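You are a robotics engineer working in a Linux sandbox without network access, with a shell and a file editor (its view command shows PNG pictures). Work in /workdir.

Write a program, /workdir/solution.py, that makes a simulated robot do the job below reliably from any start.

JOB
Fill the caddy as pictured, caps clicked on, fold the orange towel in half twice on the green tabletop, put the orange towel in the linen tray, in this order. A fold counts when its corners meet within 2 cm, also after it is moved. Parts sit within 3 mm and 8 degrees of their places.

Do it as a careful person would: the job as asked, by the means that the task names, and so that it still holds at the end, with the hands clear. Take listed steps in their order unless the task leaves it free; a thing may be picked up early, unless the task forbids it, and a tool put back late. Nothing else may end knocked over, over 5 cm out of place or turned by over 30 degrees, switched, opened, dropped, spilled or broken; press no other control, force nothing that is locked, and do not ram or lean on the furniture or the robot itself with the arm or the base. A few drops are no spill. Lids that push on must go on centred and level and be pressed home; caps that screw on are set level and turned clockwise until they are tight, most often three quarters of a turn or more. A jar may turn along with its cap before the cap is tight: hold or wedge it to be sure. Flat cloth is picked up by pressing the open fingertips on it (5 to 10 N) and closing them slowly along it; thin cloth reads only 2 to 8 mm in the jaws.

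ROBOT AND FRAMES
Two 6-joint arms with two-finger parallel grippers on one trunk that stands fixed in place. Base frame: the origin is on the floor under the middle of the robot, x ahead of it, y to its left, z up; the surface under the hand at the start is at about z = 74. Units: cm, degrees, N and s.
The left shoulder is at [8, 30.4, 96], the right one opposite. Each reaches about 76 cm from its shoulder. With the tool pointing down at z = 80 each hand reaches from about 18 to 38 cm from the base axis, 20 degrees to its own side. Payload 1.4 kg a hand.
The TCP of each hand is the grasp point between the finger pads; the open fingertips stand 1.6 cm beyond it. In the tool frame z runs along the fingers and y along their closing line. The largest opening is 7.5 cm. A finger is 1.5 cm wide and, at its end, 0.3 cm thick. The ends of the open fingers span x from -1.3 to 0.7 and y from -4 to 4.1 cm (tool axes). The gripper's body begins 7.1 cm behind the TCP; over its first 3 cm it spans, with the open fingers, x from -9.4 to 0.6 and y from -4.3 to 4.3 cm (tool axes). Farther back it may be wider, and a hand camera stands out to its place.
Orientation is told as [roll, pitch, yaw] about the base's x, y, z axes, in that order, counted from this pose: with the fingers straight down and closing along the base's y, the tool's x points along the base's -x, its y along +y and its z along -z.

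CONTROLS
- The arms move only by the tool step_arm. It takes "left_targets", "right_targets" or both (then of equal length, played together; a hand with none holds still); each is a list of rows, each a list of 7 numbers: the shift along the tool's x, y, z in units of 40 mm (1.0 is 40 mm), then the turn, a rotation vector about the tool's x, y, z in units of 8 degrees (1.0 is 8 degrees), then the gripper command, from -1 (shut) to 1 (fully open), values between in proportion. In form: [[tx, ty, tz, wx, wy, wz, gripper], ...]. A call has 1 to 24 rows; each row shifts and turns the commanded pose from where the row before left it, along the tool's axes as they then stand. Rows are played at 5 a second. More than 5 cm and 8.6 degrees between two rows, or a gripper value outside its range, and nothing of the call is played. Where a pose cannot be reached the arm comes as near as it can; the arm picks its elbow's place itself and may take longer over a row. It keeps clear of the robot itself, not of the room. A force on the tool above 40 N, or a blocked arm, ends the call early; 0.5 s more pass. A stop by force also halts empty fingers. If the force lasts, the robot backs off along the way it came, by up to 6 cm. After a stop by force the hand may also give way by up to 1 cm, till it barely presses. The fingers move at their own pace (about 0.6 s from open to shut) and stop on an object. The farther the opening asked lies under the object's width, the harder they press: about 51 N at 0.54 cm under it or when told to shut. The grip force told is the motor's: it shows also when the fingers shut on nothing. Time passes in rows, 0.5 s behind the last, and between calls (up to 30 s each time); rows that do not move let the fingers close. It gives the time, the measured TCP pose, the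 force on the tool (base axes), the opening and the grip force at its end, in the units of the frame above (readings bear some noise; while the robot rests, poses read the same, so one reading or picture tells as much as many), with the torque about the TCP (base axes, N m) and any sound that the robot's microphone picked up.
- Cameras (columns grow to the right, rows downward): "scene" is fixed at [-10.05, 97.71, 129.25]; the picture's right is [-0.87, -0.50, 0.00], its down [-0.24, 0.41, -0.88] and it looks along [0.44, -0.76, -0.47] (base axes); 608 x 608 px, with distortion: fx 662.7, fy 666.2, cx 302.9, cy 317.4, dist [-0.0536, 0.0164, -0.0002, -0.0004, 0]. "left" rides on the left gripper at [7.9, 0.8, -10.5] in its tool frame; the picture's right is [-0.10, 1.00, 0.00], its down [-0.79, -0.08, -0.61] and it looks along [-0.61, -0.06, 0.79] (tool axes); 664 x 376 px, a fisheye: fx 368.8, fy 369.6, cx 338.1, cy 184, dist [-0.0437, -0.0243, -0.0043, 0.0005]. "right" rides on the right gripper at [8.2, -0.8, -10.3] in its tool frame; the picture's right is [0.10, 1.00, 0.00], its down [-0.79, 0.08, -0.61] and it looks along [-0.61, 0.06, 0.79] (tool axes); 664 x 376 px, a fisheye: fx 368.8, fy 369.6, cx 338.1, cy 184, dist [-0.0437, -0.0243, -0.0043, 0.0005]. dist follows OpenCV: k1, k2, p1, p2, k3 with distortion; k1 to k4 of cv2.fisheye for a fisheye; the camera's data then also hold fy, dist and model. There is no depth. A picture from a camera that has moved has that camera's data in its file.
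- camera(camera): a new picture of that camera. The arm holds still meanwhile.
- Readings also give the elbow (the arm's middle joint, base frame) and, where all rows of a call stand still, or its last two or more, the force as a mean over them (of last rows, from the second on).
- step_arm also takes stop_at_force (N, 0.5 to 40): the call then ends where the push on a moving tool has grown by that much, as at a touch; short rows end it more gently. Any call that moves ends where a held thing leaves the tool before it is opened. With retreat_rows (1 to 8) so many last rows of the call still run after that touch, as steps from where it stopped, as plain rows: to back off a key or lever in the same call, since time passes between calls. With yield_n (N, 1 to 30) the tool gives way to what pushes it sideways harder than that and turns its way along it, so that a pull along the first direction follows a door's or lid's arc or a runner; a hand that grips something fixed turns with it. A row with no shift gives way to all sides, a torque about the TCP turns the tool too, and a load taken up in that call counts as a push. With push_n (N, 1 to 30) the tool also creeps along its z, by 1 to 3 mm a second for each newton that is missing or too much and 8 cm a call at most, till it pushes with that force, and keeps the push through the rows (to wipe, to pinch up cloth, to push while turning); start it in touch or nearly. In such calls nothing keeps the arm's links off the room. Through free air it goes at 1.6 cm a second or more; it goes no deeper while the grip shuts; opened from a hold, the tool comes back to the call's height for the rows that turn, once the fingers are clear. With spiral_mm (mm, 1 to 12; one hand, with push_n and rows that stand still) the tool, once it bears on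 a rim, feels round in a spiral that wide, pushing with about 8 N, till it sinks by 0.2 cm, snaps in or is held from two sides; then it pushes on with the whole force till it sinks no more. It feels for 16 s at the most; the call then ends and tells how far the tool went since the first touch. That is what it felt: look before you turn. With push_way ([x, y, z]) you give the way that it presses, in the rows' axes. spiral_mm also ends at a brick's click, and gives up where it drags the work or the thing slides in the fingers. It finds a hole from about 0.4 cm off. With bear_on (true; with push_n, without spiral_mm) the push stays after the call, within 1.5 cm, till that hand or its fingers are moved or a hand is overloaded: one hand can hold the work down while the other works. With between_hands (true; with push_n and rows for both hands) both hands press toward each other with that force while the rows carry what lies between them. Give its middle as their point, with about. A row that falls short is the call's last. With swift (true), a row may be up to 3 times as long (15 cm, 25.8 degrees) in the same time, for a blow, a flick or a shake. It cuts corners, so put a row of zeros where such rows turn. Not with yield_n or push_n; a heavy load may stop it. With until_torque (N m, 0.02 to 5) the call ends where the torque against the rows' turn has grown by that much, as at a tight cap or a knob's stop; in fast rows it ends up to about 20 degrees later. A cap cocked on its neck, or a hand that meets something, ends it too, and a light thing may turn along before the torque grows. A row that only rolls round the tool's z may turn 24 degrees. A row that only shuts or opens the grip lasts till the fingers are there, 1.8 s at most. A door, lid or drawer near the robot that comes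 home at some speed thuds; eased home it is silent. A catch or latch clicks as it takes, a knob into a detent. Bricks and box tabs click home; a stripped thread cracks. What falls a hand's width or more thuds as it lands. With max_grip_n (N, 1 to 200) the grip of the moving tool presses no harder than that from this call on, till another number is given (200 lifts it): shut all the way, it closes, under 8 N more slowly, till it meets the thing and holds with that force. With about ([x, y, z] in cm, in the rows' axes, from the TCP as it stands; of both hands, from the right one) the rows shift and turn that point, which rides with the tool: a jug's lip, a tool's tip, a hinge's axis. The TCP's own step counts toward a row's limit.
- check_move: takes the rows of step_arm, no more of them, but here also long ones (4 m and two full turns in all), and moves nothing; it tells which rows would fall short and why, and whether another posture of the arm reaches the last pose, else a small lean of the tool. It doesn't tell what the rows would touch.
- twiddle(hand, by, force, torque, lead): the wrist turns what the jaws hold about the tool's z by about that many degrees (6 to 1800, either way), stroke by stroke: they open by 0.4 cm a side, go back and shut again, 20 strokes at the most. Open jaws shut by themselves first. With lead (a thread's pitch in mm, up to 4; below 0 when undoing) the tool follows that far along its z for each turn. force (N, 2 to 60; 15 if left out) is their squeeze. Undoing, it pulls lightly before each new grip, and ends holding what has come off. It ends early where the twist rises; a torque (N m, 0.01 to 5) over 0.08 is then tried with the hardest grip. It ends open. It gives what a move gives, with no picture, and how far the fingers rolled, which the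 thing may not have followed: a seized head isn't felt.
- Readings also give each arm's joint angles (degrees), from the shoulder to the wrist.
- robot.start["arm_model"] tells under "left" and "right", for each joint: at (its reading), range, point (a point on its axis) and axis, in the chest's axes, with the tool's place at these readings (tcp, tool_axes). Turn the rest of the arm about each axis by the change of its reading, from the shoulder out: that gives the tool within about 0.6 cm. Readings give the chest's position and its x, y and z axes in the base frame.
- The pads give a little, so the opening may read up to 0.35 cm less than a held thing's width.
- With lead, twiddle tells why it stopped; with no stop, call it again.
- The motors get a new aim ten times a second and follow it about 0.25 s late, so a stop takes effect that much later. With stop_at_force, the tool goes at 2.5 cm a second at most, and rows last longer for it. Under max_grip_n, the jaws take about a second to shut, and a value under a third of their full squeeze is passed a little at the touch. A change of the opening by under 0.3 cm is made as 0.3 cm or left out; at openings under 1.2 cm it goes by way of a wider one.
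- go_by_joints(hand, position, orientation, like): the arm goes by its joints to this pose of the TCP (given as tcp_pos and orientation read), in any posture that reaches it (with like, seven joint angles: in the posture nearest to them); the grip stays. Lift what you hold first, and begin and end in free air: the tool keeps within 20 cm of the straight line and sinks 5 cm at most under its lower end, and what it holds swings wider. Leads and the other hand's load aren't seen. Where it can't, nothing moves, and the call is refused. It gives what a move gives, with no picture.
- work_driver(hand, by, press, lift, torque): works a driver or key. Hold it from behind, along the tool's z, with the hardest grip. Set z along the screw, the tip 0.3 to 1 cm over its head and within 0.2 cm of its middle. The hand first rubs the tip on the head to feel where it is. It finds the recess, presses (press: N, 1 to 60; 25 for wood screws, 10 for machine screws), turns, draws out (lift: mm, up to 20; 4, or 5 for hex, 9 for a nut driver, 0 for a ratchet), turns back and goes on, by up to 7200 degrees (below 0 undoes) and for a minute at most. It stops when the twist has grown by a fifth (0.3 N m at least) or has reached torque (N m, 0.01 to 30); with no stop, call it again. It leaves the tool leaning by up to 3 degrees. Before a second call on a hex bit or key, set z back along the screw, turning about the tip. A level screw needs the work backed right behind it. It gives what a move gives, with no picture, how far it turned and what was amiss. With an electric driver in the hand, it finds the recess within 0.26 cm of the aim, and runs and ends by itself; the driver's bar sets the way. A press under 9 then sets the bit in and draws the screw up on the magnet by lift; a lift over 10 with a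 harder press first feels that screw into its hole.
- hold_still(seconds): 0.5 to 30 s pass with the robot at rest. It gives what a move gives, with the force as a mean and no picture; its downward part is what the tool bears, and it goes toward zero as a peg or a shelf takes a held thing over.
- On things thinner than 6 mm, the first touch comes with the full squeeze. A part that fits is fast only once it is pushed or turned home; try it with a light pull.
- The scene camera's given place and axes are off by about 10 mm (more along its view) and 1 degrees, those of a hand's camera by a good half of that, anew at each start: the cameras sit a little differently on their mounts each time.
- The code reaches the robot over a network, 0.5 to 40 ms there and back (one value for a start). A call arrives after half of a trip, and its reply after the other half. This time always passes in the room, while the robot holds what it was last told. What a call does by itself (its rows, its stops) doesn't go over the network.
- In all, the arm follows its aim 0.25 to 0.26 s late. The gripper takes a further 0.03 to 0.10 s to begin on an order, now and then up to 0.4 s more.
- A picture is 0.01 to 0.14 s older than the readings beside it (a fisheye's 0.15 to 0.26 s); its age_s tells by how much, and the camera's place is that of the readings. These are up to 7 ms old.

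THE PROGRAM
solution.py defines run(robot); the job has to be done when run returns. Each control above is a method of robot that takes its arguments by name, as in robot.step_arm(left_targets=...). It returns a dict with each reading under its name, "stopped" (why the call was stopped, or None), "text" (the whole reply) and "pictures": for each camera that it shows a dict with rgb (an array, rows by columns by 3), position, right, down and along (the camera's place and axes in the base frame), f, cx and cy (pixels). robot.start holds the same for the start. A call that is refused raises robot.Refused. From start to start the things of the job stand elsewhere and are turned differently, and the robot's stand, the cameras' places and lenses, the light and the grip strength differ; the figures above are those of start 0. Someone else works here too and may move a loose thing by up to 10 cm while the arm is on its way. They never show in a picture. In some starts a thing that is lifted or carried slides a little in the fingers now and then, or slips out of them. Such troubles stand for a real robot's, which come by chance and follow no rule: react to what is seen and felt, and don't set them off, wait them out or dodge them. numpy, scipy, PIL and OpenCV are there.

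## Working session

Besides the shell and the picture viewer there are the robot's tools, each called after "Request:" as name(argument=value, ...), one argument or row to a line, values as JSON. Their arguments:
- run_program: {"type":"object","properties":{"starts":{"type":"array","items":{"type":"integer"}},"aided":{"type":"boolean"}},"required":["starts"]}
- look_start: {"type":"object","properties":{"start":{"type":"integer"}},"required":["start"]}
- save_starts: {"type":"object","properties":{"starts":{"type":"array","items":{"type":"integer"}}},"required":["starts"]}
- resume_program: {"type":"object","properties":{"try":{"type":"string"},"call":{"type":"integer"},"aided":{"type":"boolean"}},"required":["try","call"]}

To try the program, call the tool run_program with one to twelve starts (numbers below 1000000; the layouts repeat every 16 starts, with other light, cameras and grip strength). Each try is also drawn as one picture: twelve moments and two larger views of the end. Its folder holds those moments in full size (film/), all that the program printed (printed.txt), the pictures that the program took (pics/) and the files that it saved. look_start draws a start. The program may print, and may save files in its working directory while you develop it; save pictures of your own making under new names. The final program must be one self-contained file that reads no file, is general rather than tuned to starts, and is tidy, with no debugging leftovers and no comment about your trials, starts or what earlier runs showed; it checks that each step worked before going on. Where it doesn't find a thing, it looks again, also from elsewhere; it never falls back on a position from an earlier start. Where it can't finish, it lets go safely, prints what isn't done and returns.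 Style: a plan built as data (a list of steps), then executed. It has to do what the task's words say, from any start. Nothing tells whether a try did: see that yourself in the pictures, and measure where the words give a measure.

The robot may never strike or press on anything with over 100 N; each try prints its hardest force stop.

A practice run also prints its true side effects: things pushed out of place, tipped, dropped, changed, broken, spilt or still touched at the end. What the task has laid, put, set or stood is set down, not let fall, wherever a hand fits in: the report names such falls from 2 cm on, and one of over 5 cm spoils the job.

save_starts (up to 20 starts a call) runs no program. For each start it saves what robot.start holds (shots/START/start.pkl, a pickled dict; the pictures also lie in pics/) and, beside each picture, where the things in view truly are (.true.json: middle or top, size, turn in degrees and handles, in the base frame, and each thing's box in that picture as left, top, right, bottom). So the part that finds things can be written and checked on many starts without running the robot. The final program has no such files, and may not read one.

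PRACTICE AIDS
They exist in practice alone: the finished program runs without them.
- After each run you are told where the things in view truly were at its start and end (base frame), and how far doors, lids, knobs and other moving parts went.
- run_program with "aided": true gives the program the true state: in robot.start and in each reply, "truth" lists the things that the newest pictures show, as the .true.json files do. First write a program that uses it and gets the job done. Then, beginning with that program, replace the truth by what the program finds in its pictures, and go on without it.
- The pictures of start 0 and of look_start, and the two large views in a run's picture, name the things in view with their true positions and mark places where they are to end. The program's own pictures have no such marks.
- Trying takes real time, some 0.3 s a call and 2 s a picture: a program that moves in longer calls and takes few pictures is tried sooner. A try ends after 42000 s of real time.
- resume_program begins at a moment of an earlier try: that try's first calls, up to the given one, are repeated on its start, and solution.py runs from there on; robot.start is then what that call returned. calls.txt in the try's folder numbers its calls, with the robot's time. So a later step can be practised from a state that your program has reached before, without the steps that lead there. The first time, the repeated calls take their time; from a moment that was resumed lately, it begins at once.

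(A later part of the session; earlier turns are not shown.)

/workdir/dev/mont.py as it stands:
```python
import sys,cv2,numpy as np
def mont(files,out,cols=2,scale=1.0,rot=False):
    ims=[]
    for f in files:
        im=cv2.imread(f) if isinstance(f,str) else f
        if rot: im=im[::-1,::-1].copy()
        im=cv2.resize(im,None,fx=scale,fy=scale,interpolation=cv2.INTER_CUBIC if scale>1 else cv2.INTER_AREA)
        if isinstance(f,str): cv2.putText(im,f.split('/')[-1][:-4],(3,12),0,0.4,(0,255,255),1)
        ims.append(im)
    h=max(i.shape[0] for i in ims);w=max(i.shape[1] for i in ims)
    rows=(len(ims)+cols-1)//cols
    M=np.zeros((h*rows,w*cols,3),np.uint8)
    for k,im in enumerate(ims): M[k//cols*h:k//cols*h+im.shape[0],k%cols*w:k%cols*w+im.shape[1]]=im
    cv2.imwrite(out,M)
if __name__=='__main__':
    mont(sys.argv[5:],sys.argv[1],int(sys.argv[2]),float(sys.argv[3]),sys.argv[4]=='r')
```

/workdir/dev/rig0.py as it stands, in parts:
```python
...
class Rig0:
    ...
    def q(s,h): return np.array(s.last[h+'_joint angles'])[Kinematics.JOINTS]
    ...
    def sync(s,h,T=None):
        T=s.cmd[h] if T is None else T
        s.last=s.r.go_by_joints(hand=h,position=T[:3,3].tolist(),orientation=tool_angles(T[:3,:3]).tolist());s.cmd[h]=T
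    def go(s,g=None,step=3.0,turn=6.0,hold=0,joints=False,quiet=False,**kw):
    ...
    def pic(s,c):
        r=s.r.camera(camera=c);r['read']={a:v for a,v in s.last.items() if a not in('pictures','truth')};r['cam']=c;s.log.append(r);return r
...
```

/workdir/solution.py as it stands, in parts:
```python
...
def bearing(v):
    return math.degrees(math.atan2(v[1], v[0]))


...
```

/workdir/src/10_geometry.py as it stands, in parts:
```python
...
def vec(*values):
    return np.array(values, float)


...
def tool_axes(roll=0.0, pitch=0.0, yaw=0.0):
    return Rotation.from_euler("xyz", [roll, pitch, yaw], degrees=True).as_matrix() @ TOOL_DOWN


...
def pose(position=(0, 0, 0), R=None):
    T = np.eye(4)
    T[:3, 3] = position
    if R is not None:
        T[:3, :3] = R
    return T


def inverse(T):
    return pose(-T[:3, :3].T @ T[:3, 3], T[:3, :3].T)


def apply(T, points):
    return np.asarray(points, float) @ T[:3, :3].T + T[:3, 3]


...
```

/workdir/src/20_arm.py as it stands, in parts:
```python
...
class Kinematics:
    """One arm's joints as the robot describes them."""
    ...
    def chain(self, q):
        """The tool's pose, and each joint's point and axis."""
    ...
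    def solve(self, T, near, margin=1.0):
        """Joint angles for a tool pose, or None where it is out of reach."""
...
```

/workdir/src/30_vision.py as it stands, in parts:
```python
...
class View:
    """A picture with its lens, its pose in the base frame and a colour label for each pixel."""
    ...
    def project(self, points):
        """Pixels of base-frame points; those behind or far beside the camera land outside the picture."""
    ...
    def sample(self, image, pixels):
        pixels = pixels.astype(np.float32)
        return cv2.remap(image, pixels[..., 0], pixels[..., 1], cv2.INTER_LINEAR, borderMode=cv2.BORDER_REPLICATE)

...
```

```bash
cd /workdir && cat > dev/a15.py <<'EOF'
exec(open('dev/vt.py').read())
am,rec=pickle.load(open('runs/005_start13/cal.pkl','rb'))
K=Kinematics(am['left'],vec(0,0,96))
L=[];U=[];Q=[]
for i,r in enumerate(rec[1:45]):
    rd=r['read'];q=np.array(rd['left_joint angles'])[K.JOINTS]
    Tr=pose(rd['left_tcp_pos'],tool_axes(*rd['left_orientation']))
    c=r['cmd'];T=pose(c[0],c[1])
    qc=K.solve(T,q,0);qr=K.solve(Tr,q,0)
    now,p,a=K.chain(q);J=np.vstack([np.cross(a,now[:3,3]-p).T/100,a.T])
    tau=J.T@np.r_[rd['left_force'],rd['left_ft_torque']]
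    L.append(qc-qr);U.append(tau);Q.append(qr-q)
L=np.array(L);U=np.array(U);print(np.mean(Q,0),np.std(Q,0))
for j in range(6):
    c=np.polyfit(np.radians(L[:,j]),U[:,j],1);print(j,c,np.corrcoef(L[:,j],U[:,j])[0,1],np.std(U[:,j]))
print(np.c_[L,U][:25])
print(rec[5]['read']['text'])
EOF
python3 dev/a15.py; cat runs/006_start0/printed.txt | head -40
```

```text
[ 0.01  0.01 -0.01  0.01  0.01 -0.  ] [0.04 0.05 0.07 0.07 0.04 0.05]
0 [-39.45  -0.13] -0.713175470017575 0.2856023156485135
1 [37.5   0.17] 0.6750168495600045 0.6618573940360468
2 [-110.02    0.11] -0.8131539059779361 1.5416938744707553
3 [33.41  0.23] 0.20627081242763604 1.1437121466771603
4 [8.85 0.05] 0.41398403319411564 0.13374361363346368
5 [-14.2   -0.06] -0.6091044761451057 0.16607451343855134
[[ 0.22  0.58 -0.11  0.08  0.33  0.54 -0.    0.7   1.79  1.55  0.06 -0.23]
 [-0.33 -0.93  0.73 -0.55  0.14 -0.37  0.3  -0.11 -1.   -0.81 -0.25  0.1 ]
 [ 0.27  0.58 -0.76  0.52 -0.35  0.27 -0.61  0.56  1.67  1.07  0.36 -0.18]
 [-0.24  0.71 -0.7   0.25 -0.46  0.26  0.07  0.8   1.65  1.14  0.17 -0.23]
 [-0.22  0.97 -0.86 -0.25 -0.   -0.51 -0.06  0.54  1.42  1.22 -0.05  0.18]
 [ 0.13 -0.98  0.87 -0.64  0.34  0.13 -0.38 -0.42 -1.42 -1.03  0.2  -0.17]
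 [-0.52 -0.43  0.49  0.42 -0.38 -0.52  0.19 -0.22 -1.27 -1.   -0.04 -0.07]
 [-0.29  0.81  0.23 -0.34 -0.4  -0.45  0.01 -0.55 -0.64 -0.12 -0.    0.04]
 [ 0.23  0.35 -0.    0.07  0.23  0.57 -0.1   0.86  1.68  1.19  0.12 -0.2 ]
 [ 0.14 -0.95  0.65 -0.5   0.22 -0.39 -0.17 -0.58 -1.68 -1.25  0.07  0.11]
 [-0.25 -0.15  0.43  0.68 -0.55 -0.37  0.3  -0.51 -0.98 -0.41 -0.18  0.13]
 [ 0.15  0.88 -0.59  0.14 -0.13  0.29 -0.27  1.43  2.32  2.25  0.07 -0.35]
 [-0.35 -0.76  0.44 -0.41 -0.42 -0.33 -0.03 -0.67 -1.68 -1.33  0.01 -0.01]
 [-0.58 -0.63  0.74  0.26 -0.54 -0.5  -0.06 -0.12 -1.16 -0.97 -0.05  0.06]
 [-0.56  0.81 -0.75 -0.32 -0.66 -0.51  0.07  1.06  2.66  2.08 -0.08  0.35]
 [-0.31  0.84  0.16  0.41 -0.34 -0.38  0.29 -0.33  0.12  0.34 -0.12  0.13]
 [ 0.13  0.5   0.03  0.11  0.03 -0.5  -0.2  -0.41 -0.68 -0.57  0.06 -0.08]
 [ 0.16  0.7  -0.72  0.62  0.12  0.54 -0.01  0.68  1.96  1.7   0.03 -0.23]
 [-0.39 -0.6   0.67 -0.    0.02 -0.46  0.03 -0.65 -1.41 -0.73  0.05 -0.02]
 [ 0.13  0.37 -0.08  0.01  0.11  0.25 -0.49  0.79  1.78  1.35  0.06 -0.18]
 [ 0.01 -0.88  0.47  0.32  0.28  0.23  0.03 -0.17 -0.85 -0.59  0.    0.09]
 [-0.46  0.67 -0.81 -0.38 -0.59 -0.79  0.31  0.52  1.39  0.85 -0.18  0.08]
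 [ 0.28  0.79 -0.89 -0.1  -0.6   0.34 -0.24  0.53  1.3   0.85  0.18 -0.09]
 [ 0.14  0.7  -0.97  0.56  0.21  0.57 -0.2   1.37  2.94  2.08  0.11 -0.42]
 [-0.75 -0.16  0.14  0.77 -0.85 -0.97 -0.01 -0.16 -1.   -0.8  -0.07  0.08]]
t: 13.2
left_tcp_pos: [40.15, 57.31, 97.27]
left_orientation: [10.6, -9.8, -3.7]
left_force: [-3.8, -3.0, -1.4]
left_mean force: [-5.56, -4.45, -2.39]
left_ft_torque: [-0.01, 0.02, 0.04]
left_width: 7.5
left_gripper_force: 0.0
left_joint angles: [-34.3, 32.3, 0.0, 64.6, 69.0, 92.4, -37.3]
left_elbow: [19.29, 39.08, 118.29]
right_tcp_pos: [27.1, -2.33, 95.88]
right_orientation: [0.6, 0.2, 0.4]
right_force: [-0.5, 0.7, -0.6]
right_mean force: [0.11, -0.41, -0.32]
right_ft_torque: [0.0, -0.03, -0.01]
right_width: 7.5
right_gripper_force: 0.1
right_joint angles: [47.1, 23.0, 0.0, 81.7, 75.0, 89.4, 46.8]
right_elbow: [14.4, -20.98, 120.31]
left joints allow a turn about the tool's z of: [80.0, -160.0]
chest position: [0.0, -0.0, 96.01]
chest axes: [[1.0, 0.0, 0.0], [0.0, 1.0, 0.0], [0.0, 0.0, 1.0]]
t=3.0 l [32.7   5.12 92.24] err [-0.3   0.12  0.24] F [-0.2, 1.1, -0.4] w 7.51 rt1.8  
t=3.0 r [ 28.1  -32.03 100.02] err [ 0.1  -0.03  0.02] F [3.9, 1.1, 4.1] w 7.51 rt1.8  
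t=5.1 l [34.47  1.05 79.46] err [0.17 0.05 0.46] F [-3.0, 4.3, 0.3] w 4.11 rt1.3  
t=7.6 l [34.6   0.77 75.99] err [ 0.3  -0.23  0.  ] F [0.2, -1.0, 0.3] w 4.11 rt5.5 stopped in row 10 (left hand): the force on the tool changed by as muc 
[34.6, 0.58, 75.68] 0.44
   towel [[39.9, -6.4, 74.2], [48.2, -20.5, 74.3], [40.5, -25.2, 75.0], [33.8, 3.7, 74.2]] 79.9 0.26
t=17.5 l [34.31  1.02 84.33] err [ 0.01  0.02 -3.67] F [-0.4, 1.6, -1.8] w 0.44 rt7.4  
   towel [[40.1, -5.9, 74.3], [48.2, -20.5, 74.3], [40.6, -25.2, 75.1], [33.4, 4.1, 85.4]] 88.3 0.25
t=20.1 l [ 37.69  -2.83 103.93] err [-0.31  0.17 -1.07] F [1.8, -0.5, -1.4] w 0.44 rt6.5  
t=20.1 r [ 23.78 -35.88 102.7 ] err [-0.22  0.12 -0.3 ] F [0.3, 3.2, -3.8] w 7.51 rt6.5  
   towel [[36.6, -6.3, 82.4], [48.2, -20.5, 74.3], [40.0, -24.6, 75.1], [37.3, -0.9, 100.7]] 104.4 0.25
t=21.8 l [ 40.03  -4.98 118.17] err [ 0.03  0.02 -1.83] F [-2.8, 3.5, -6.0] w 0.44 rt6.1  
   towel [[40.1, -6.4, 97.4], [44.5, -21.1, 74.3], [32.1, -1.3, 75.9], [40.7, -4.3, 114.1]] 119.2 0.19
TROUBLE unreachable left [ 41.67  -6.67 132.5 ] [  0.   -80.83 -45.  ]
```

```bash
cd /workdir && cat > dev/e6.py <<'EOF'
def experiment(b,robot):
    P=[]
    # A: pictures of the left gripper from the right camera
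    b.go(left=[38,14,98,0,0,0],right=[33,-16,106,0,-50,80],joints=True,hold=3)
    for yaw,g in ((0,1),(0,-1),(45,-1),(90,-1),(90,0),(90,1),(-45,1),(-90,1),(-90,0),(-90,-1)):
        b.go(left=[38,14,98,0,0,yaw],hold=4,g=g,quiet=True);b.pic('right');b.pic('scene');b.pic('left')
    b.go(left=[38,14,98,0,0,0],quiet=True)
    b.go(right=[30,-30,100,0,-15,0],joints=True)
    # B: pressing
    def note(tag):
        r=b.last;P.append(dict(tag=tag,cmd=b.cmd['left'].copy(),read={a:v for a,v in r.items() if a not in('pictures','truth')}))
    for x,y,pitch,yaw in ((36,3,0,-30),(38,3,-25,-30),(56,48,-25,20)):
        b.go(left=[x,y,92,0,pitch,yaw],joints=True,g=-1,quiet=True)
        for dx,dy,dz in ((0,0,2),(0,0,0),(0,0,-1),(0,0,-2),(0,0,-3),(0,0,-4.5),(0,0,-6),(1,0,-6),(-1,0,-6),(0,1,-6),(0,-1,-6),(0,0,-6),(0,0,-8),(0,0,-6),(0,0,-3),(0,0,-1),(0,0,2)):
            b.go(left=[x+dx,y+dy,75.6+dz],step=0.7 if dz<2 else 3,hold=3);note((x,y,pitch,dx,dy,dz))
            if b.last['stopped']: break
            if (dx,dy) == (0,0) and dz in(0,-3,-6,-8): b.pic('left')
        b.go(left=[x,y,92],quiet=True);b.sync('left')
    pickle.dump(P,open('press.pkl','wb'))
    # C: views of the caddy
    rng=np.random.default_rng(1);n=0
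    b.go(left=[50,30,94,0,-10,0],joints=True,g=1)
    while n<30:
        p=vec(rng.uniform(25,62),rng.uniform(0,55),rng.uniform(90,98))
        az=bearing(vec(70,26,0)-p)+rng.uniform(-25,25)
        T=pose(p,tool_axes(rng.uniform(-8,8),rng.uniform(-30,0),az))
        if b.k['left'].solve(T,b.q('left'),3) is None or abs(az)>75: continue
        b.go(left=T,joints=True,hold=3,quiet=True);b.pic('left');n+=1
    b.go(left=[30,45,100,0,-10,0],joints=True)
    n=0
    while n<24:
        p=vec(rng.uniform(30,58),rng.uniform(-25,10),rng.uniform(90,100))
        az=bearing(vec(62,26,0)-p)+rng.uniform(-25,25)
        T=pose(p,tool_axes(rng.uniform(-8,8),rng.uniform(-30,0),az))
        if b.k['right'].solve(T,b.q('right'),3) is None or abs(az)>95: continue
        b.go(right=T,joints=True,hold=3,quiet=True);b.pic('right');n+=1
EOF
cat src/10*.py src/20*.py dev/rig0.py dev/e6.py > solution.py
```

```text
(no output)
```

Request:
run_program(
  starts=[7],
  aided=true,
)

```text
start 7: the program ran to its end; ended at 266 s after 220 calls; force stops 1, the hardest at 41 N; side effects: none; picture: runs/008_start7/film.png
truly, at the start (base frame, cm): shampoo bottle middle [31.9, 37.2, 79.1], turned 161.0 degrees; shower gel bottle middle [33.5, 44.5, 79.1], turned -62.0 degrees; conditioner bottle middle [42.3, 34.4, 79.1], turned -65.0 degrees; tooth mug middle [36.8, 25.3, 77.5], turned 148.0 degrees; guest soap middle [44.3, 19.5, 75.1], turned 107.0 degrees; small nail brush middle [47.6, 43.2, 75.2], turned -40.0 degrees; shower coin middle [50.4, 5.8, 75.8], turned -66.0 degrees; blue bottle cap middle [35.0, 15.4, 75.0], turned -60.0 degrees; green bottle cap middle [50.1, 35.2, 75.0], turned 43.0 degrees; pink bottle cap middle [52.5, -0.1, 75.0],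 turned -100.0 degrees; orange towel middle [54.8, -13.9, 76.1], its own corners [[54.0, -8.1, 74.2], [63.0, -21.8, 74.3], [55.5, -26.9, 75.0], [47.4, -3.0, 74.3]], 25% lying open; green tabletop top [62.0, -11.0, 74.0], turned 90.0 degrees; kit basket top [47.6, -45.5, 74.4], turned -89.0 degrees; token holder middle [50.6, 5.9, 74.7], turned -66.0 degrees; shower caddy middle [60.0, 26.5, 75.7], turned -90.0 degrees
truly, at the end (base frame, cm): shampoo bottle middle [31.9, 37.2, 79.1], turned 161.0 degrees; shower gel bottle middle [33.5, 44.5, 79.1], turned -62.0 degrees; conditioner bottle middle [42.3, 34.4, 79.1], turned -65.0 degrees; tooth mug middle [36.8, 25.3, 77.5], turned 148.0 degrees; guest soap middle [44.3, 19.5, 75.1], turned 107.0 degrees; small nail brush middle [47.6, 43.2, 75.2], turned -40.0 degrees; shower coin middle [50.4, 5.8, 75.8], turned -66.0 degrees; blue bottle cap middle [35.0, 15.4, 75.0], turned -60.0 degrees; green bottle cap middle [50.1, 35.2, 75.0], turned 43.0 degrees; pink bottle cap middle [52.5, -0.1, 75.0], turned -100.0 degrees; orange towel middle [54.8, -13.9, 76.1], its own corners [[54.0, -8.1, 74.2], [63.0, -21.8, 74.3], [55.5, -26.9, 75.0], [47.4, -3.0, 74.3]], 25% lying open; green tabletop top [62.0, -11.0, 74.0], turned 90.0 degrees; token holder middle [50.6, 5.9, 74.7], turned -66.0 degrees; linen tray middle [47.6, -45.5, 76.2], turned -89.0 degrees; shower caddy middle [60.0, 26.5, 75.7], turned -90.0 degrees
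2.9] w 0.0 rt1.3  
t=67.0 l [36.13  2.74 75.67] err [ 0.13 -0.26  1.07] F [3.5, -2.7, 5.8] w 0.0 rt1.1  
t=68.3 l [35.75  3.15 76.77] err [-0.25  0.15 -0.83] F [4.3, -4.2, -2.0] w 0.0 rt0.8  
t=74.2 l [38.14  2.66 78.28] err [ 0.14 -0.34  0.68] F [0.0, 0.2, 1.5] w 0.0 rt1.2  
t=75.9 l [38.15  2.72 76.12] err [ 0.15 -0.28  0.52] F [-1.0, -0.8, 1.5] w 0.0 rt1.3  
t=77.4 l [38.13  2.75 75.94] err [ 0.13 -0.25  1.34] F [-0.5, 1.2, 8.6] w 0.0 rt0.9  
t=78.9 l [38.13  2.75 75.87] err [ 0.13 -0.25  2.27] F [-4.2, 4.7, 13.3] w 0.0 rt0.9  
t=80.4 l [38.13  2.74 75.81] err [ 0.13 -0.26  3.21] F [-7.6, 6.1, 19.7] w 0.0 rt0.9  
t=82.1 l [38.15  2.78 75.7 ] err [ 0.15 -0.22  4.6 ] F [-11.7, 9.1, 30.4] w 0.0 rt1.1  
t=83.2 l [38.03  2.8  75.96] err [ 0.03 -0.2   4.86] F [0.0, 0.0, 3.1] w 0.0 rt0.7 stopped in row 3 (left hand): the force on the tool passed its limit a 
t=92.0 l [56.22 48.21 78.35] err [0.22 0.21 0.75] F [0.5, 0.0, 2.0] w 0.0 rt1.1  
t=93.7 l [56.27 48.24 76.39] err [0.27 0.24 0.79] F [-0.2, -1.0, 1.9] w 0.0 rt1.3  
t=95.2 l [56.29 48.3  75.98] err [0.29 0.3  1.38] F [-3.3, -1.7, 4.6] w 0.0 rt1.0  
t=96.7 l [56.28 48.3  75.91] err [0.28 0.3  2.31] F [0.2, -0.4, 7.8] w 0.0 rt1.0  
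t=98.2 l [56.29 48.31 75.83] err [0.29 0.31 3.23] F [-4.5, -1.9, 10.7] w 0.0 rt1.0  
t=99.9 l [56.28 48.3  75.72] err [0.28 0.3  4.62] F [-10.2, -3.4, 16.3] w 0.0 rt1.0  
t=101.7 l [56.29 48.32 75.6 ] err [0.29 0.32 6.  ] F [-15.2, -5.5, 21.7] w 0.0 rt1.0  
t=103.2 l [56.43 48.25 75.58] err [-0.57  0.25  5.98] F [-14.0, -4.2, 22.6] w 0.0 rt1.0  
t=104.9 l [56.19 48.49 75.65] err [1.19 0.49 6.05] F [-5.6, -2.2, 22.2] w 0.0 rt1.1  
t=106.6 l [56.24 48.59 75.61] err [ 0.24 -0.41  6.01] F [-13.5, -5.9, 23.2] w 0.0 rt1.3  
t=108.3 l [56.37 48.12 75.64] err [0.37 1.12 6.04] F [-7.0, 0.2, 21.9] w 0.0 rt1.0  
t=109.8 l [56.29 48.39 75.61] err [0.29 0.39 6.01] F [-12.7, -4.9, 22.6] w 0.0 rt0.9  
t=111.5 l [56.3  48.44 75.46] err [0.3  0.44 7.86] F [-16.5, -5.5, 30.4] w 0.0 rt1.2  
t=113.3 l [56.33 48.35 75.63] err [0.33 0.35 6.03] F [-5.0, -1.2, 22.4] w 0.0 rt1.1  
t=115.4 l [56.31 48.37 75.84] err [0.31 0.37 3.24] F [0.5, 0.6, 12.0] w 0.0 rt1.3  
t=117.1 l [56.28 48.36 75.97] err [0.28 0.36 1.37] F [3.0, 1.0, 5.5] w 0.0 rt1.1  
t=118.4 l [55.61 48.03 76.44] err [-0.39  0.03 -1.16] F [7.4, 2.8, -2.6] w 0.0 rt0.8  
t=122.6 l [50.19 30.24 93.37] err [ 0.19  0.24 -0.63] F [11.6, 0.0, 1.8] w 7.45 rt1.2  
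t=208.7 l [29.85 44.63 99.48] err [-0.15 -0.37 -0.52] F [0.3, -0.5, -2.3] w 7.45 rt1.1
```

```bash
cd /workdir; ls runs/008_start7/pics | head -40; python3 dev/mont.py v/a.png 3 0.9 r $(ls runs/008_start7/pics/*right.png | sed -n 2,11p)
```

```text
000_left.json
000_left.png
000_right.json
000_right.png
000_scene.json
000_scene.png
004_right.json
004_right.png
005_scene.json
005_scene.png
006_left.json
006_left.png
008_right.json
008_right.png
009_scene.json
009_scene.png
010_left.json
010_left.png
012_right.json
012_right.png
013_scene.json
013_scene.png
014_left.json
014_left.png
016_right.json
016_right.png
017_scene.json
017_scene.png
018_left.json
018_left.png
020_right.json
020_right.png
021_scene.json
021_scene.png
022_left.json
022_left.png
024_right.json
024_right.png
025_scene.json
025_scene.png
```

View /workdir/v/a.png

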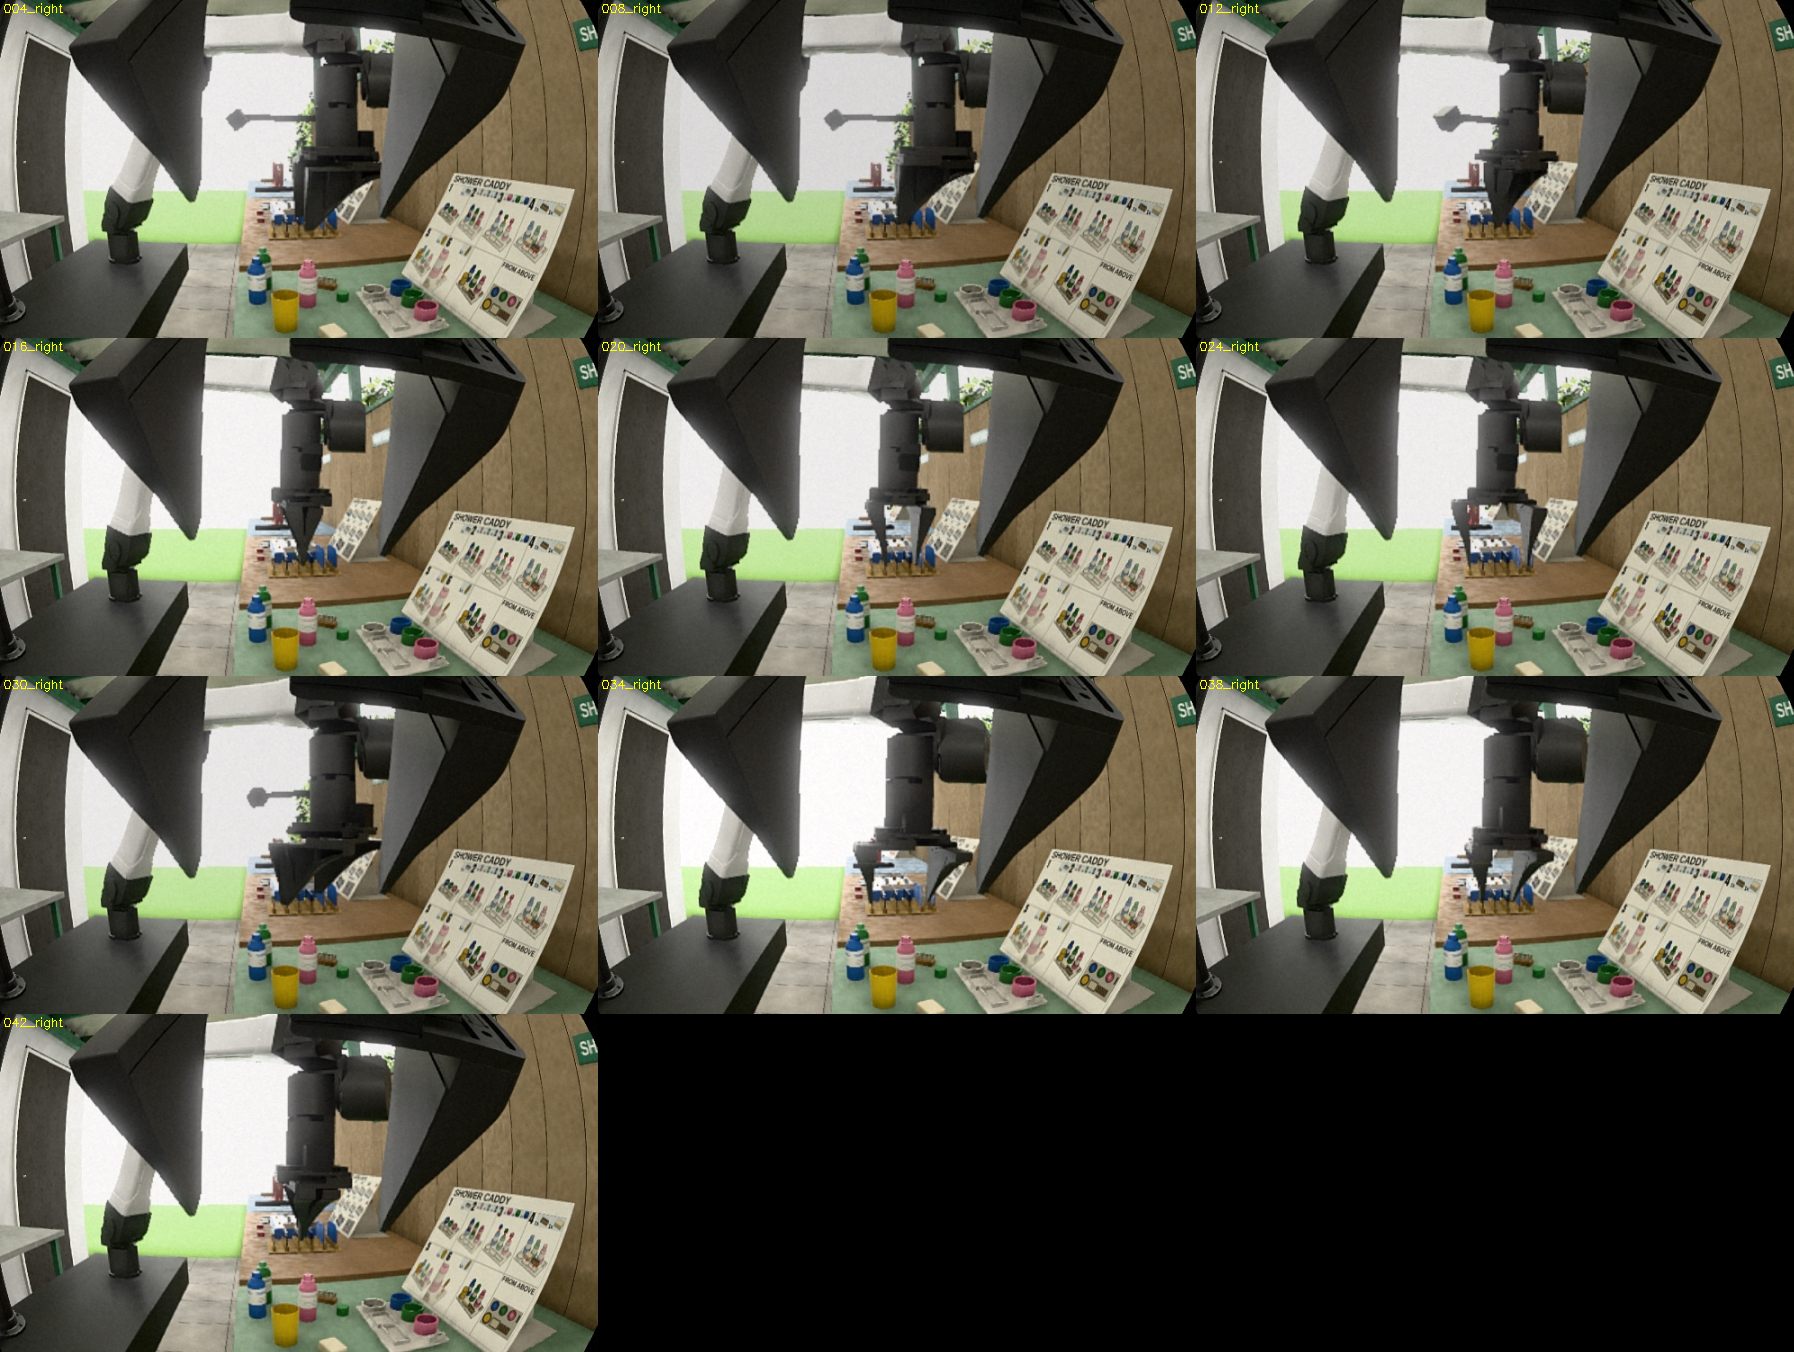

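```bash
cd /workdir && cat > dev/a16.py <<'EOF'
exec(open('dev/vt.py').read())
am,log=pickle.load(open('runs/008_start7/log.pkl','rb'))
ims=[]
def rect(k,plane,off,cam='right',shift=(0,0)):
    l=log[3*k+(cam=='scene')];v=View(l['pictures'][cam]);rd=l['read']
    T=pose(rd['left_tcp_pos'],tool_axes(*rd['left_orientation']))
    res=0.04;a=np.arange(-13,12,res);z=np.arange(-24,4,res)
    A,Z=np.meshgrid(a,z)
    P=np.dstack([A+shift[0],np.full(A.shape,off),Z+shift[1]]) if plane=='x' else np.dstack([np.full(A.shape,off),A+shift[0],Z+shift[1]])
    im=v.sample(v.rgb,v.project(apply(T,P)))[...,::-1]
    im=np.ascontiguousarray((255*(im/255).clip(0,1)**0.55).astype(np.uint8))
    for x in range(-12,12,2):
        cv2.line(im,(int((x+13)/res),0),(int((x+13)/res),700),(0,0,255) if x==0 else (0,200,200),1);cv2.putText(im,str(x),(int((x+13)/res)+2,12),0,.45,(0,0,255))
    for y in range(-22,4,2):
        cv2.line(im,(0,int((y+24)/res)),(700,int((y+24)/res)),(0,0,255) if y==0 else (0,200,200),1);cv2.putText(im,str(y),(2,int((y+24)/res)-2),0,.45,(0,0,255))
    print(apply(inverse(T),v.eye))
    ims.append(im)
rect(1,'x',0);rect(0,'x',-4);rect(3,'y',0);rect(5,'y',0);rect(0,'x',4,'scene');rect(1,'x',0,'scene')
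mont(ims,'v/a.png',3,1)
EOF
python3 dev/a16.py
```

```text
[  6.66 -43.23  -8.7 ]
[  6.77 -43.29  -8.69]
[43.08  6.39 -9.31]
[43.07  6.37 -9.42]
[ 11.24  80.61 -17.  ]
[ 11.34  80.66 -17.01]
```

View /workdir/v/a.png

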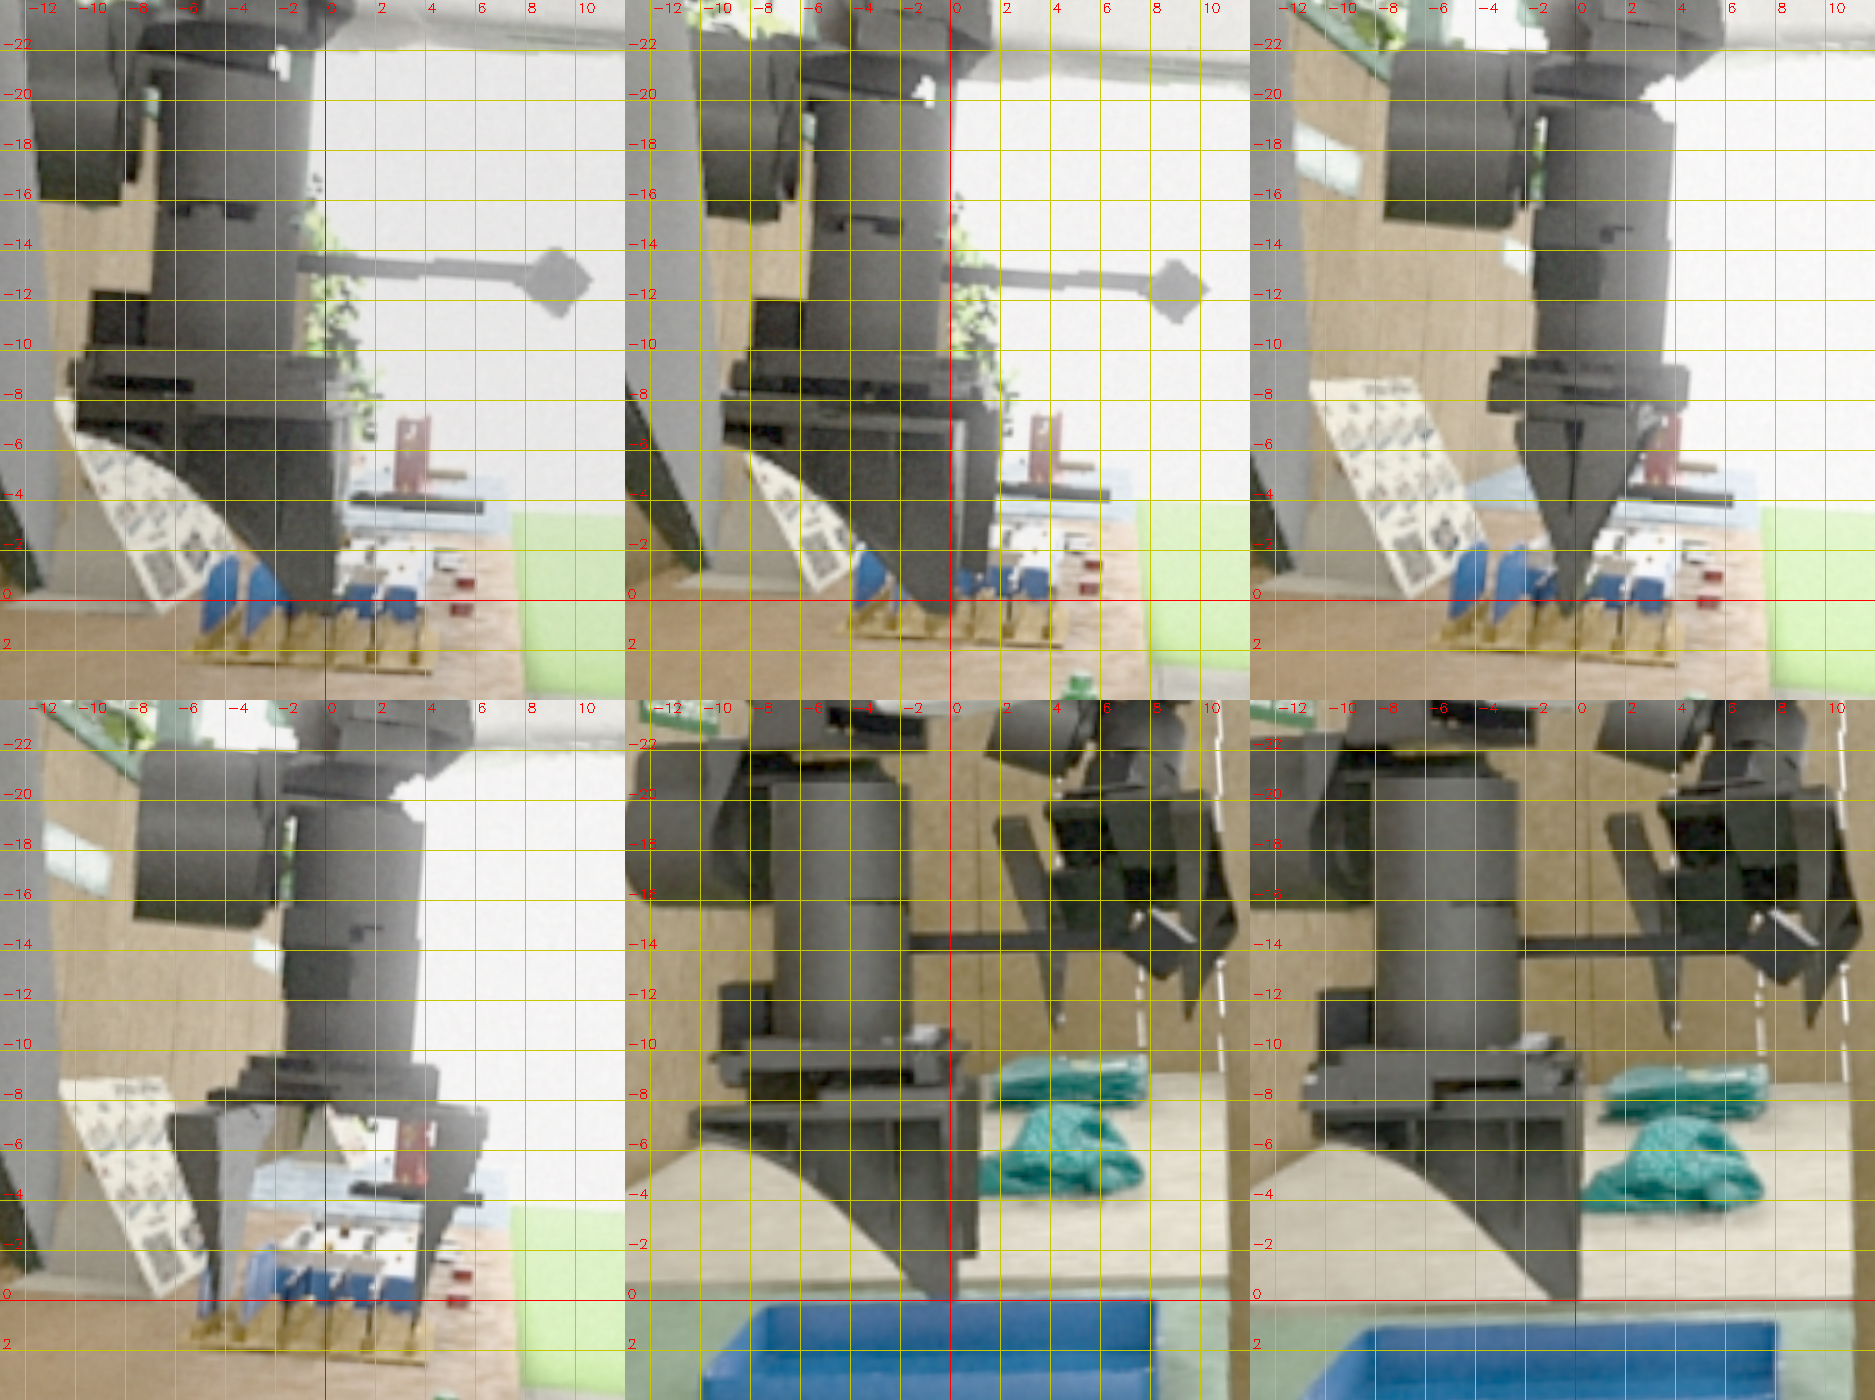

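```bash
cd /workdir
cat > dev/a17.py <<'EOF'
exec(open('dev/vt.py').read())
am,log=pickle.load(open('runs/008_start7/log.pkl','rb'))
P=pickle.load(open('runs/008_start7/press.pkl','rb'))
K=Kinematics(am['left'],vec(0,0,96))
D=[]
for r in P:
    rd=r['read'];q=np.array(rd['left_joint angles'])[K.JOINTS]
    qc=K.solve(r['cmd'],q,0)
    now,p,a=K.chain(q);tip=apply(now,(0.6,0,1.6));J=np.cross(a,tip-p).T/100
    F=np.array(rd.get('left_mean force',rd['left_force']))
    print(r['tag'],'lag',(qc-q),'F',F,'-JtF',-J.T@F,'tq',rd['left_ft_torque'],rd['left_orientation'])
    if r['tag'][5]<=-2 and not rd['stopped']: D.append((np.radians(qc-q),J,F))
L=np.array([d[0] for d in D]);U=np.array([-d[1].T@d[2] for d in D])
for j in range(6): print(j,np.polyfit(L[:,j],U[:,j],1),np.corrcoef(L[:,j],U[:,j])[0,1])
EOF
python3 dev/a17.py
```

```text
(36, 3, 0, 0, 0, 2) lag [ 0.01  0.82  0.42 -0.43  0.1  -0.48] F [ 0.55 -0.6   1.73] -JtF [-0.03  0.82  0.61  0.13  0.03 -0.01] tq [0.0, 0.02, 0.05] [-0.3, -0.7, -29.5]
(36, 3, 0, 0, 0, 0) lag [ 0.11  0.95  0.18 -0.43  0.1  -0.38] F [ 0.5  -0.53  2.04] -JtF [-0.02  0.93  0.63  0.09  0.03 -0.01] tq [0.02, 0.02, 0.03] [-0.3, -0.7, -29.6]
(36, 3, 0, 0, 0, -1) lag [ 0.11  1.35  0.27 -1.02  0.1  -0.38] F [-0.45  0.45  5.63] -JtF [ 0.01  2.    0.73 -0.42  0.05  0.01] tq [-0.03, 0.02, 0.06] [-0.2, -0.6, -29.6]
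(36, 3, 0, 0, 0, -2) lag [ 0.01  2.49  0.47 -2.36  0.1  -0.38] F [-3.41  2.51  7.98] -JtF [-0.17  2.11 -0.24 -1.45  0.14  0.02] tq [0.0, -0.06, 0.05] [-0.2, -0.6, -29.6]
(36, 3, 0, 0, 0, -3) lag [ 0.01  3.68  0.58 -3.76  0.1  -0.38] F [-3.58  3.11 12.85] -JtF [-0.04  3.84  0.39 -1.82  0.13  0.04] tq [-0.03, -0.13, 0.05] [-0.2, -0.5, -29.6]
(36, 3, 0, 0, 0, -4.5) lag [ 0.01  5.4   0.97 -6.07  0.1  -0.38] F [-5.23  4.4  18.42] -JtF [-0.1   5.49  0.53 -2.63  0.2   0.06] tq [-0.02, -0.14, 0.06] [-0.2, -0.3, -29.6]
(36, 3, 0, 0, 0, -6) lag [ 0.01  6.82  1.94 -8.95  0.1  -0.38] F [-4.32  3.38 24.22] -JtF [-0.16  8.01  2.03 -2.61  0.29  0.04] tq [-0.01, -0.19, 0.04] [0.0, 0.3, -29.6]
(36, 3, 0, 1, 0, -6) lag [-0.31  6.75  1.46 -9.91  0.9  -0.61] F [-5.63  2.93 23.45] -JtF [-0.64  7.55  1.56 -2.91  0.54 -0.02] tq [0.04, -0.14, 0.06] [-0.5, 1.9, -29.8]
(36, 3, 0, -1, 0, -6) lag [ 0.77  6.37  3.25 -8.92  0.7   0.87] F [ 2.01  0.71 24.61] -JtF [ 0.75  9.61  4.64 -0.86 -0.05  0.06] tq [-0.01, -0.06, -0.05] [-0.8, -0.5, -30.0]
(36, 3, 0, 0, 1, -6) lag [-0.47  6.56  2.65 -8.6   1.   -0.67] F [-1.13 -1.15 23.32] -JtF [-0.64  8.83  3.95 -1.11  0.58 -0.1 ] tq [0.12, -0.01, 0.07] [-1.1, -0.5, -29.8]
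(36, 3, 0, 0, -1, -6) lag [ 0.87  6.76  1.48 -9.73  0.6   0.98] F [-3.53  5.52 23.47] -JtF [ 0.67  7.54  1.53 -2.91 -0.08  0.14] tq [-0.01, -0.07, -0.07] [-0.3, 1.6, -30.0]
(36, 3, 0, 0, 0, -6) lag [  0.11   6.12   3.04 -10.05   0.6    0.02] F [ 0.96 -0.06 23.79] -JtF [ 0.24  9.22  4.27 -1.07  0.16  0.01] tq [0.12, -0.03, 0.0] [-0.4, 1.0, -30.0]
(36, 3, 0, 0, 0, -8) lag [  0.11   8.49   2.91 -12.8    0.6    0.02] F [-4.64  4.39 31.93] -JtF [ 0.05 10.69  2.86 -3.39  0.3   0.07] tq [-0.09, -0.18, 0.04] [-0.3, 1.5, -29.9]
(36, 3, 0, 0, 0, -6) lag [  0.11   6.12   3.04 -10.05   0.6    0.02] F [ 1.03 -1.05 24.15] -JtF [-0.03  9.51  4.6  -0.91  0.29 -0.03] tq [0.09, -0.03, 0.03] [-0.4, 1.0, -29.9]
(36, 3, 0, 0, 0, -3) lag [ 0.11  2.98  1.98 -5.06  0.6   0.12] F [ 3.75 -2.76 12.76] -JtF [ 0.19  5.88  3.94  0.56  0.08 -0.03] tq [0.02, -0.02, 0.0] [-0.6, 0.2, -30.0]
(36, 3, 0, 0, 0, -1) lag [ 0.11  0.95  1.07 -1.82  0.6   0.12] F [ 3.94 -2.84  5.17] -JtF [ 0.22  3.03  2.73  0.99 -0.02 -0.03] tq [0.03, 0.04, -0.08] [-0.7, -0.1, -30.0]
(36, 3, 0, 0, 0, 2) lag [ 0.11 -1.08 -0.28  0.57  0.6   0.12] F [ 4.36 -3.83 -2.66] -JtF [ 0.04  0.21  1.72  1.62 -0.02 -0.06] tq [-0.05, 0.0, -0.01] [-0.5, 0.9, -30.0]
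(38, 3, -25, 0, 0, 2) lag [-0.16  0.7   0.42 -0.51  0.11 -0.55] F [ 0.33 -0.53  1.83] -JtF [-0.08  0.85  0.72  0.27  0.03 -0.02] tq [0.0, 0.08, 0.02] [-0.5, -25.6, -29.5]
(38, 3, -25, 0, 0, 0) lag [-0.06  0.69  0.16 -0.24  0.11 -0.45] F [ 0.09 -0.16  2.12] -JtF [-0.03  0.89  0.6   0.18  0.   -0.01] tq [0.05, 0.05, 0.01] [-0.5, -25.6, -29.4]
(38, 3, -25, 0, 0, -1) lag [-0.06  1.96  0.3  -1.65  0.11 -0.45] F [-1.77  1.65  8.11] -JtF [ 0.05  2.74  0.95 -0.09 -0.06  0.02] tq [0.02, 0.16, 0.06] [-0.5, -25.6, -29.5]
(38, 3, -25, 0, 0, -2) lag [-0.06  3.48  0.45 -3.32  0.11 -0.45] F [-5.16  4.37 14.11] -JtF [-0.    4.21  0.54 -0.8  -0.07  0.06] tq [-0.02, 0.08, 0.01] [-0.5, -25.6, -29.5]
(38, 3, -25, 0, 0, -3) lag [-0.06  5.04  0.52 -4.95  0.11 -0.45] F [-7.83  6.61 20.6 ] -JtF [-0.01  6.05  0.62 -1.26 -0.1   0.09] tq [0.03, 0.15, 0.06] [-0.4, -25.6, -29.5]
(38, 3, -25, 0, 0, -4.5) lag [-0.06  7.51  0.46 -7.26  0.11 -0.45] F [-11.32   8.83  31.18] -JtF [-0.25  9.43  1.45 -1.59 -0.04  0.09] tq [0.09, 0.12, 0.06] [-0.4, -25.6, -29.5]
(38, 3, -25, 0, 0, -6) lag [-0.06  7.71  1.06 -8.87  0.21 -0.35] F [0.  0.  3.1] -JtF [ 0.    1.24  0.75  0.19 -0.01 -0.  ] tq [0.13, 0.05, -0.01] [-0.3, -24.9, -29.6]
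(56, 48, -25, 0, 0, 2) lag [ 0.01  0.64  0.43 -0.36 -0.31 -0.1 ] F [0.98 0.35 1.7 ] -JtF [-0.    1.08  0.87  0.38 -0.   -0.  ] tq [0.02, 0.06, 0.03] [0.2, -25.7, 20.2]
(56, 48, -25, 0, 0, 0) lag [ 0.01  0.64  0.49 -0.43 -0.31 -0.1 ] F [-0.53 -0.25  2.23] -JtF [-0.03  1.03  0.45  0.    0.01 -0.  ] tq [0.0, 0.0, 0.02] [0.2, -25.7, 20.2]
(56, 48, -25, 0, 0, -1) lag [ 0.11  1.28  0.67 -1.14 -0.31 -0.1 ] F [-3.04 -0.96  4.79] -JtF [ 0.07  1.78  0.26 -0.49 -0.03  0.01] tq [-0.03, 0.07, -0.01] [0.2, -25.8, 20.2]
(56, 48, -25, 0, 0, -2) lag [ 0.11  2.46  0.74 -2.4  -0.31 -0.1 ] F [-0.94 -0.25  7.92] -JtF [ 0.05  3.88  1.98  0.28 -0.02  0.01] tq [0.01, -0.03, 0.02] [0.2, -25.8, 20.2]
(56, 48, -25, 0, 0, -3) lag [ 0.11  3.6   0.82 -3.62 -0.31 -0.1 ] F [-5.28 -1.57 10.59] -JtF [ 0.18  4.27  1.13 -0.68 -0.07  0.02] tq [-0.07, 0.02, 0.03] [0.2, -25.8, 20.2]
(56, 48, -25, 0, 0, -4.5) lag [ 0.11  5.44  0.75 -5.4  -0.31 -0.1 ] F [-10.01  -3.32  16.53] -JtF [ 0.16  6.23  1.05 -1.56 -0.07  0.02] tq [-0.02, 0.07, 0.0] [0.3, -25.8, 20.2]
(56, 48, -25, 0, 0, -6) lag [ 0.11  7.1   1.04 -7.54 -0.31 -0.1 ] F [-14.76  -4.91  22.57] -JtF [ 0.23  8.25  1.02 -2.45 -0.1   0.03] tq [-0.12, 0.11, -0.03] [0.3, -25.5, 20.2]
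(56, 48, -25, 1, 0, -6) lag [ 0.39  7.18  0.8  -9.48 -0.15  0.24] F [-14.64  -4.7   23.06] -JtF [ 0.3   8.51  1.21 -2.62 -0.13  0.04] tq [-0.14, 0.15, 0.0] [0.3, -23.6, 20.1]
(56, 48, -25, -1, 0, -6) lag [-0.08  6.48  2.17 -6.64 -0.47 -0.36] F [-4.42 -1.97 21.92] -JtF [-0.17 10.27  4.73  0.36  0.04 -0.01] tq [-0.04, 0.25, 0.04] [0.3, -27.0, 20.3]
(56, 48, -25, 0, 1, -6) lag [-0.46  7.15  1.04 -8.38 -0.06 -0.87] F [-13.61  -6.16  22.5 ] -JtF [-0.57  8.35  1.23 -2.38  0.22 -0.06] tq [-0.02, 0.23, 0.08] [-0.4, -24.8, 20.5]
(56, 48, -25, 0, -1, -6) lag [ 0.79  6.51  2.21 -8.02 -0.35  0.88] F [-5.37  0.07 21.52] -JtF [ 1.01 10.02  4.5   0.15 -0.4   0.11] tq [-0.08, 0.2, -0.11] [0.8, -25.7, 19.8]
(56, 48, -25, 0, 0, -6) lag [ 0.01  7.    1.14 -7.64 -0.81  0.1 ] F [-14.22  -5.32  22.7 ] -JtF [-0.06  8.39  1.18 -2.36 -0.04  0.01] tq [-0.05, 0.22, 0.03] [0.8, -25.5, 20.0]
(56, 48, -25, 0, 0, -8) lag [  0.01   9.2    1.47 -10.67  -0.81   0.1 ] F [-16.05  -5.52  30.61] -JtF [ 0.18 12.06  2.82 -2.37 -0.14  0.04] tq [-0.16, 0.28, -0.01] [0.8, -25.0, 20.0]
(56, 48, -25, 0, 0, -6) lag [ 0.01  6.6   2.14 -8.64 -0.81 -0.  ] F [-4.81 -1.66 22.46] -JtF [ 0.05 10.5   4.75  0.14 -0.07  0.02] tq [-0.12, 0.42, 0.02] [0.8, -25.0, 19.9]
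(56, 48, -25, 0, 0, -3) lag [ 0.01  3.3   1.52 -4.32 -0.81 -0.  ] F [ 1.12  0.38 11.89] -JtF [-0.01  6.41  3.92  1.07 -0.02  0.01] tq [-0.09, 0.22, 0.05] [0.8, -25.5, 20.0]
(56, 48, -25, 0, 0, -1) lag [ 0.01  1.18  0.97 -1.44 -0.81 -0.  ] F [3.02 1.27 4.99] -JtF [ 0.08  3.29  2.65  1.16 -0.04  0.01] tq [-0.04, 0.14, 0.03] [0.8, -25.7, 20.0]
(56, 48, -25, 0, 0, 2) lag [ 0.01 -1.16 -0.37  0.64 -0.61 -0.  ] F [ 7.65  2.43 -2.64] -JtF [-0.18  0.36  2.11  1.88  0.07 -0.02] tq [0.08, 0.05, 0.02] [0.6, -24.1, 20.0]
0 [64.31 -0.05] 0.9435203007645268
1 [69.34  0.58] 0.8809859497706928
2 [89.97 -0.08] 0.861046369976111
3 [12.7   0.22] 0.49946094299409527
4 [14.65  0.05] 0.6416552546608489
5 [3.54 0.03] 0.5422236996653276
```

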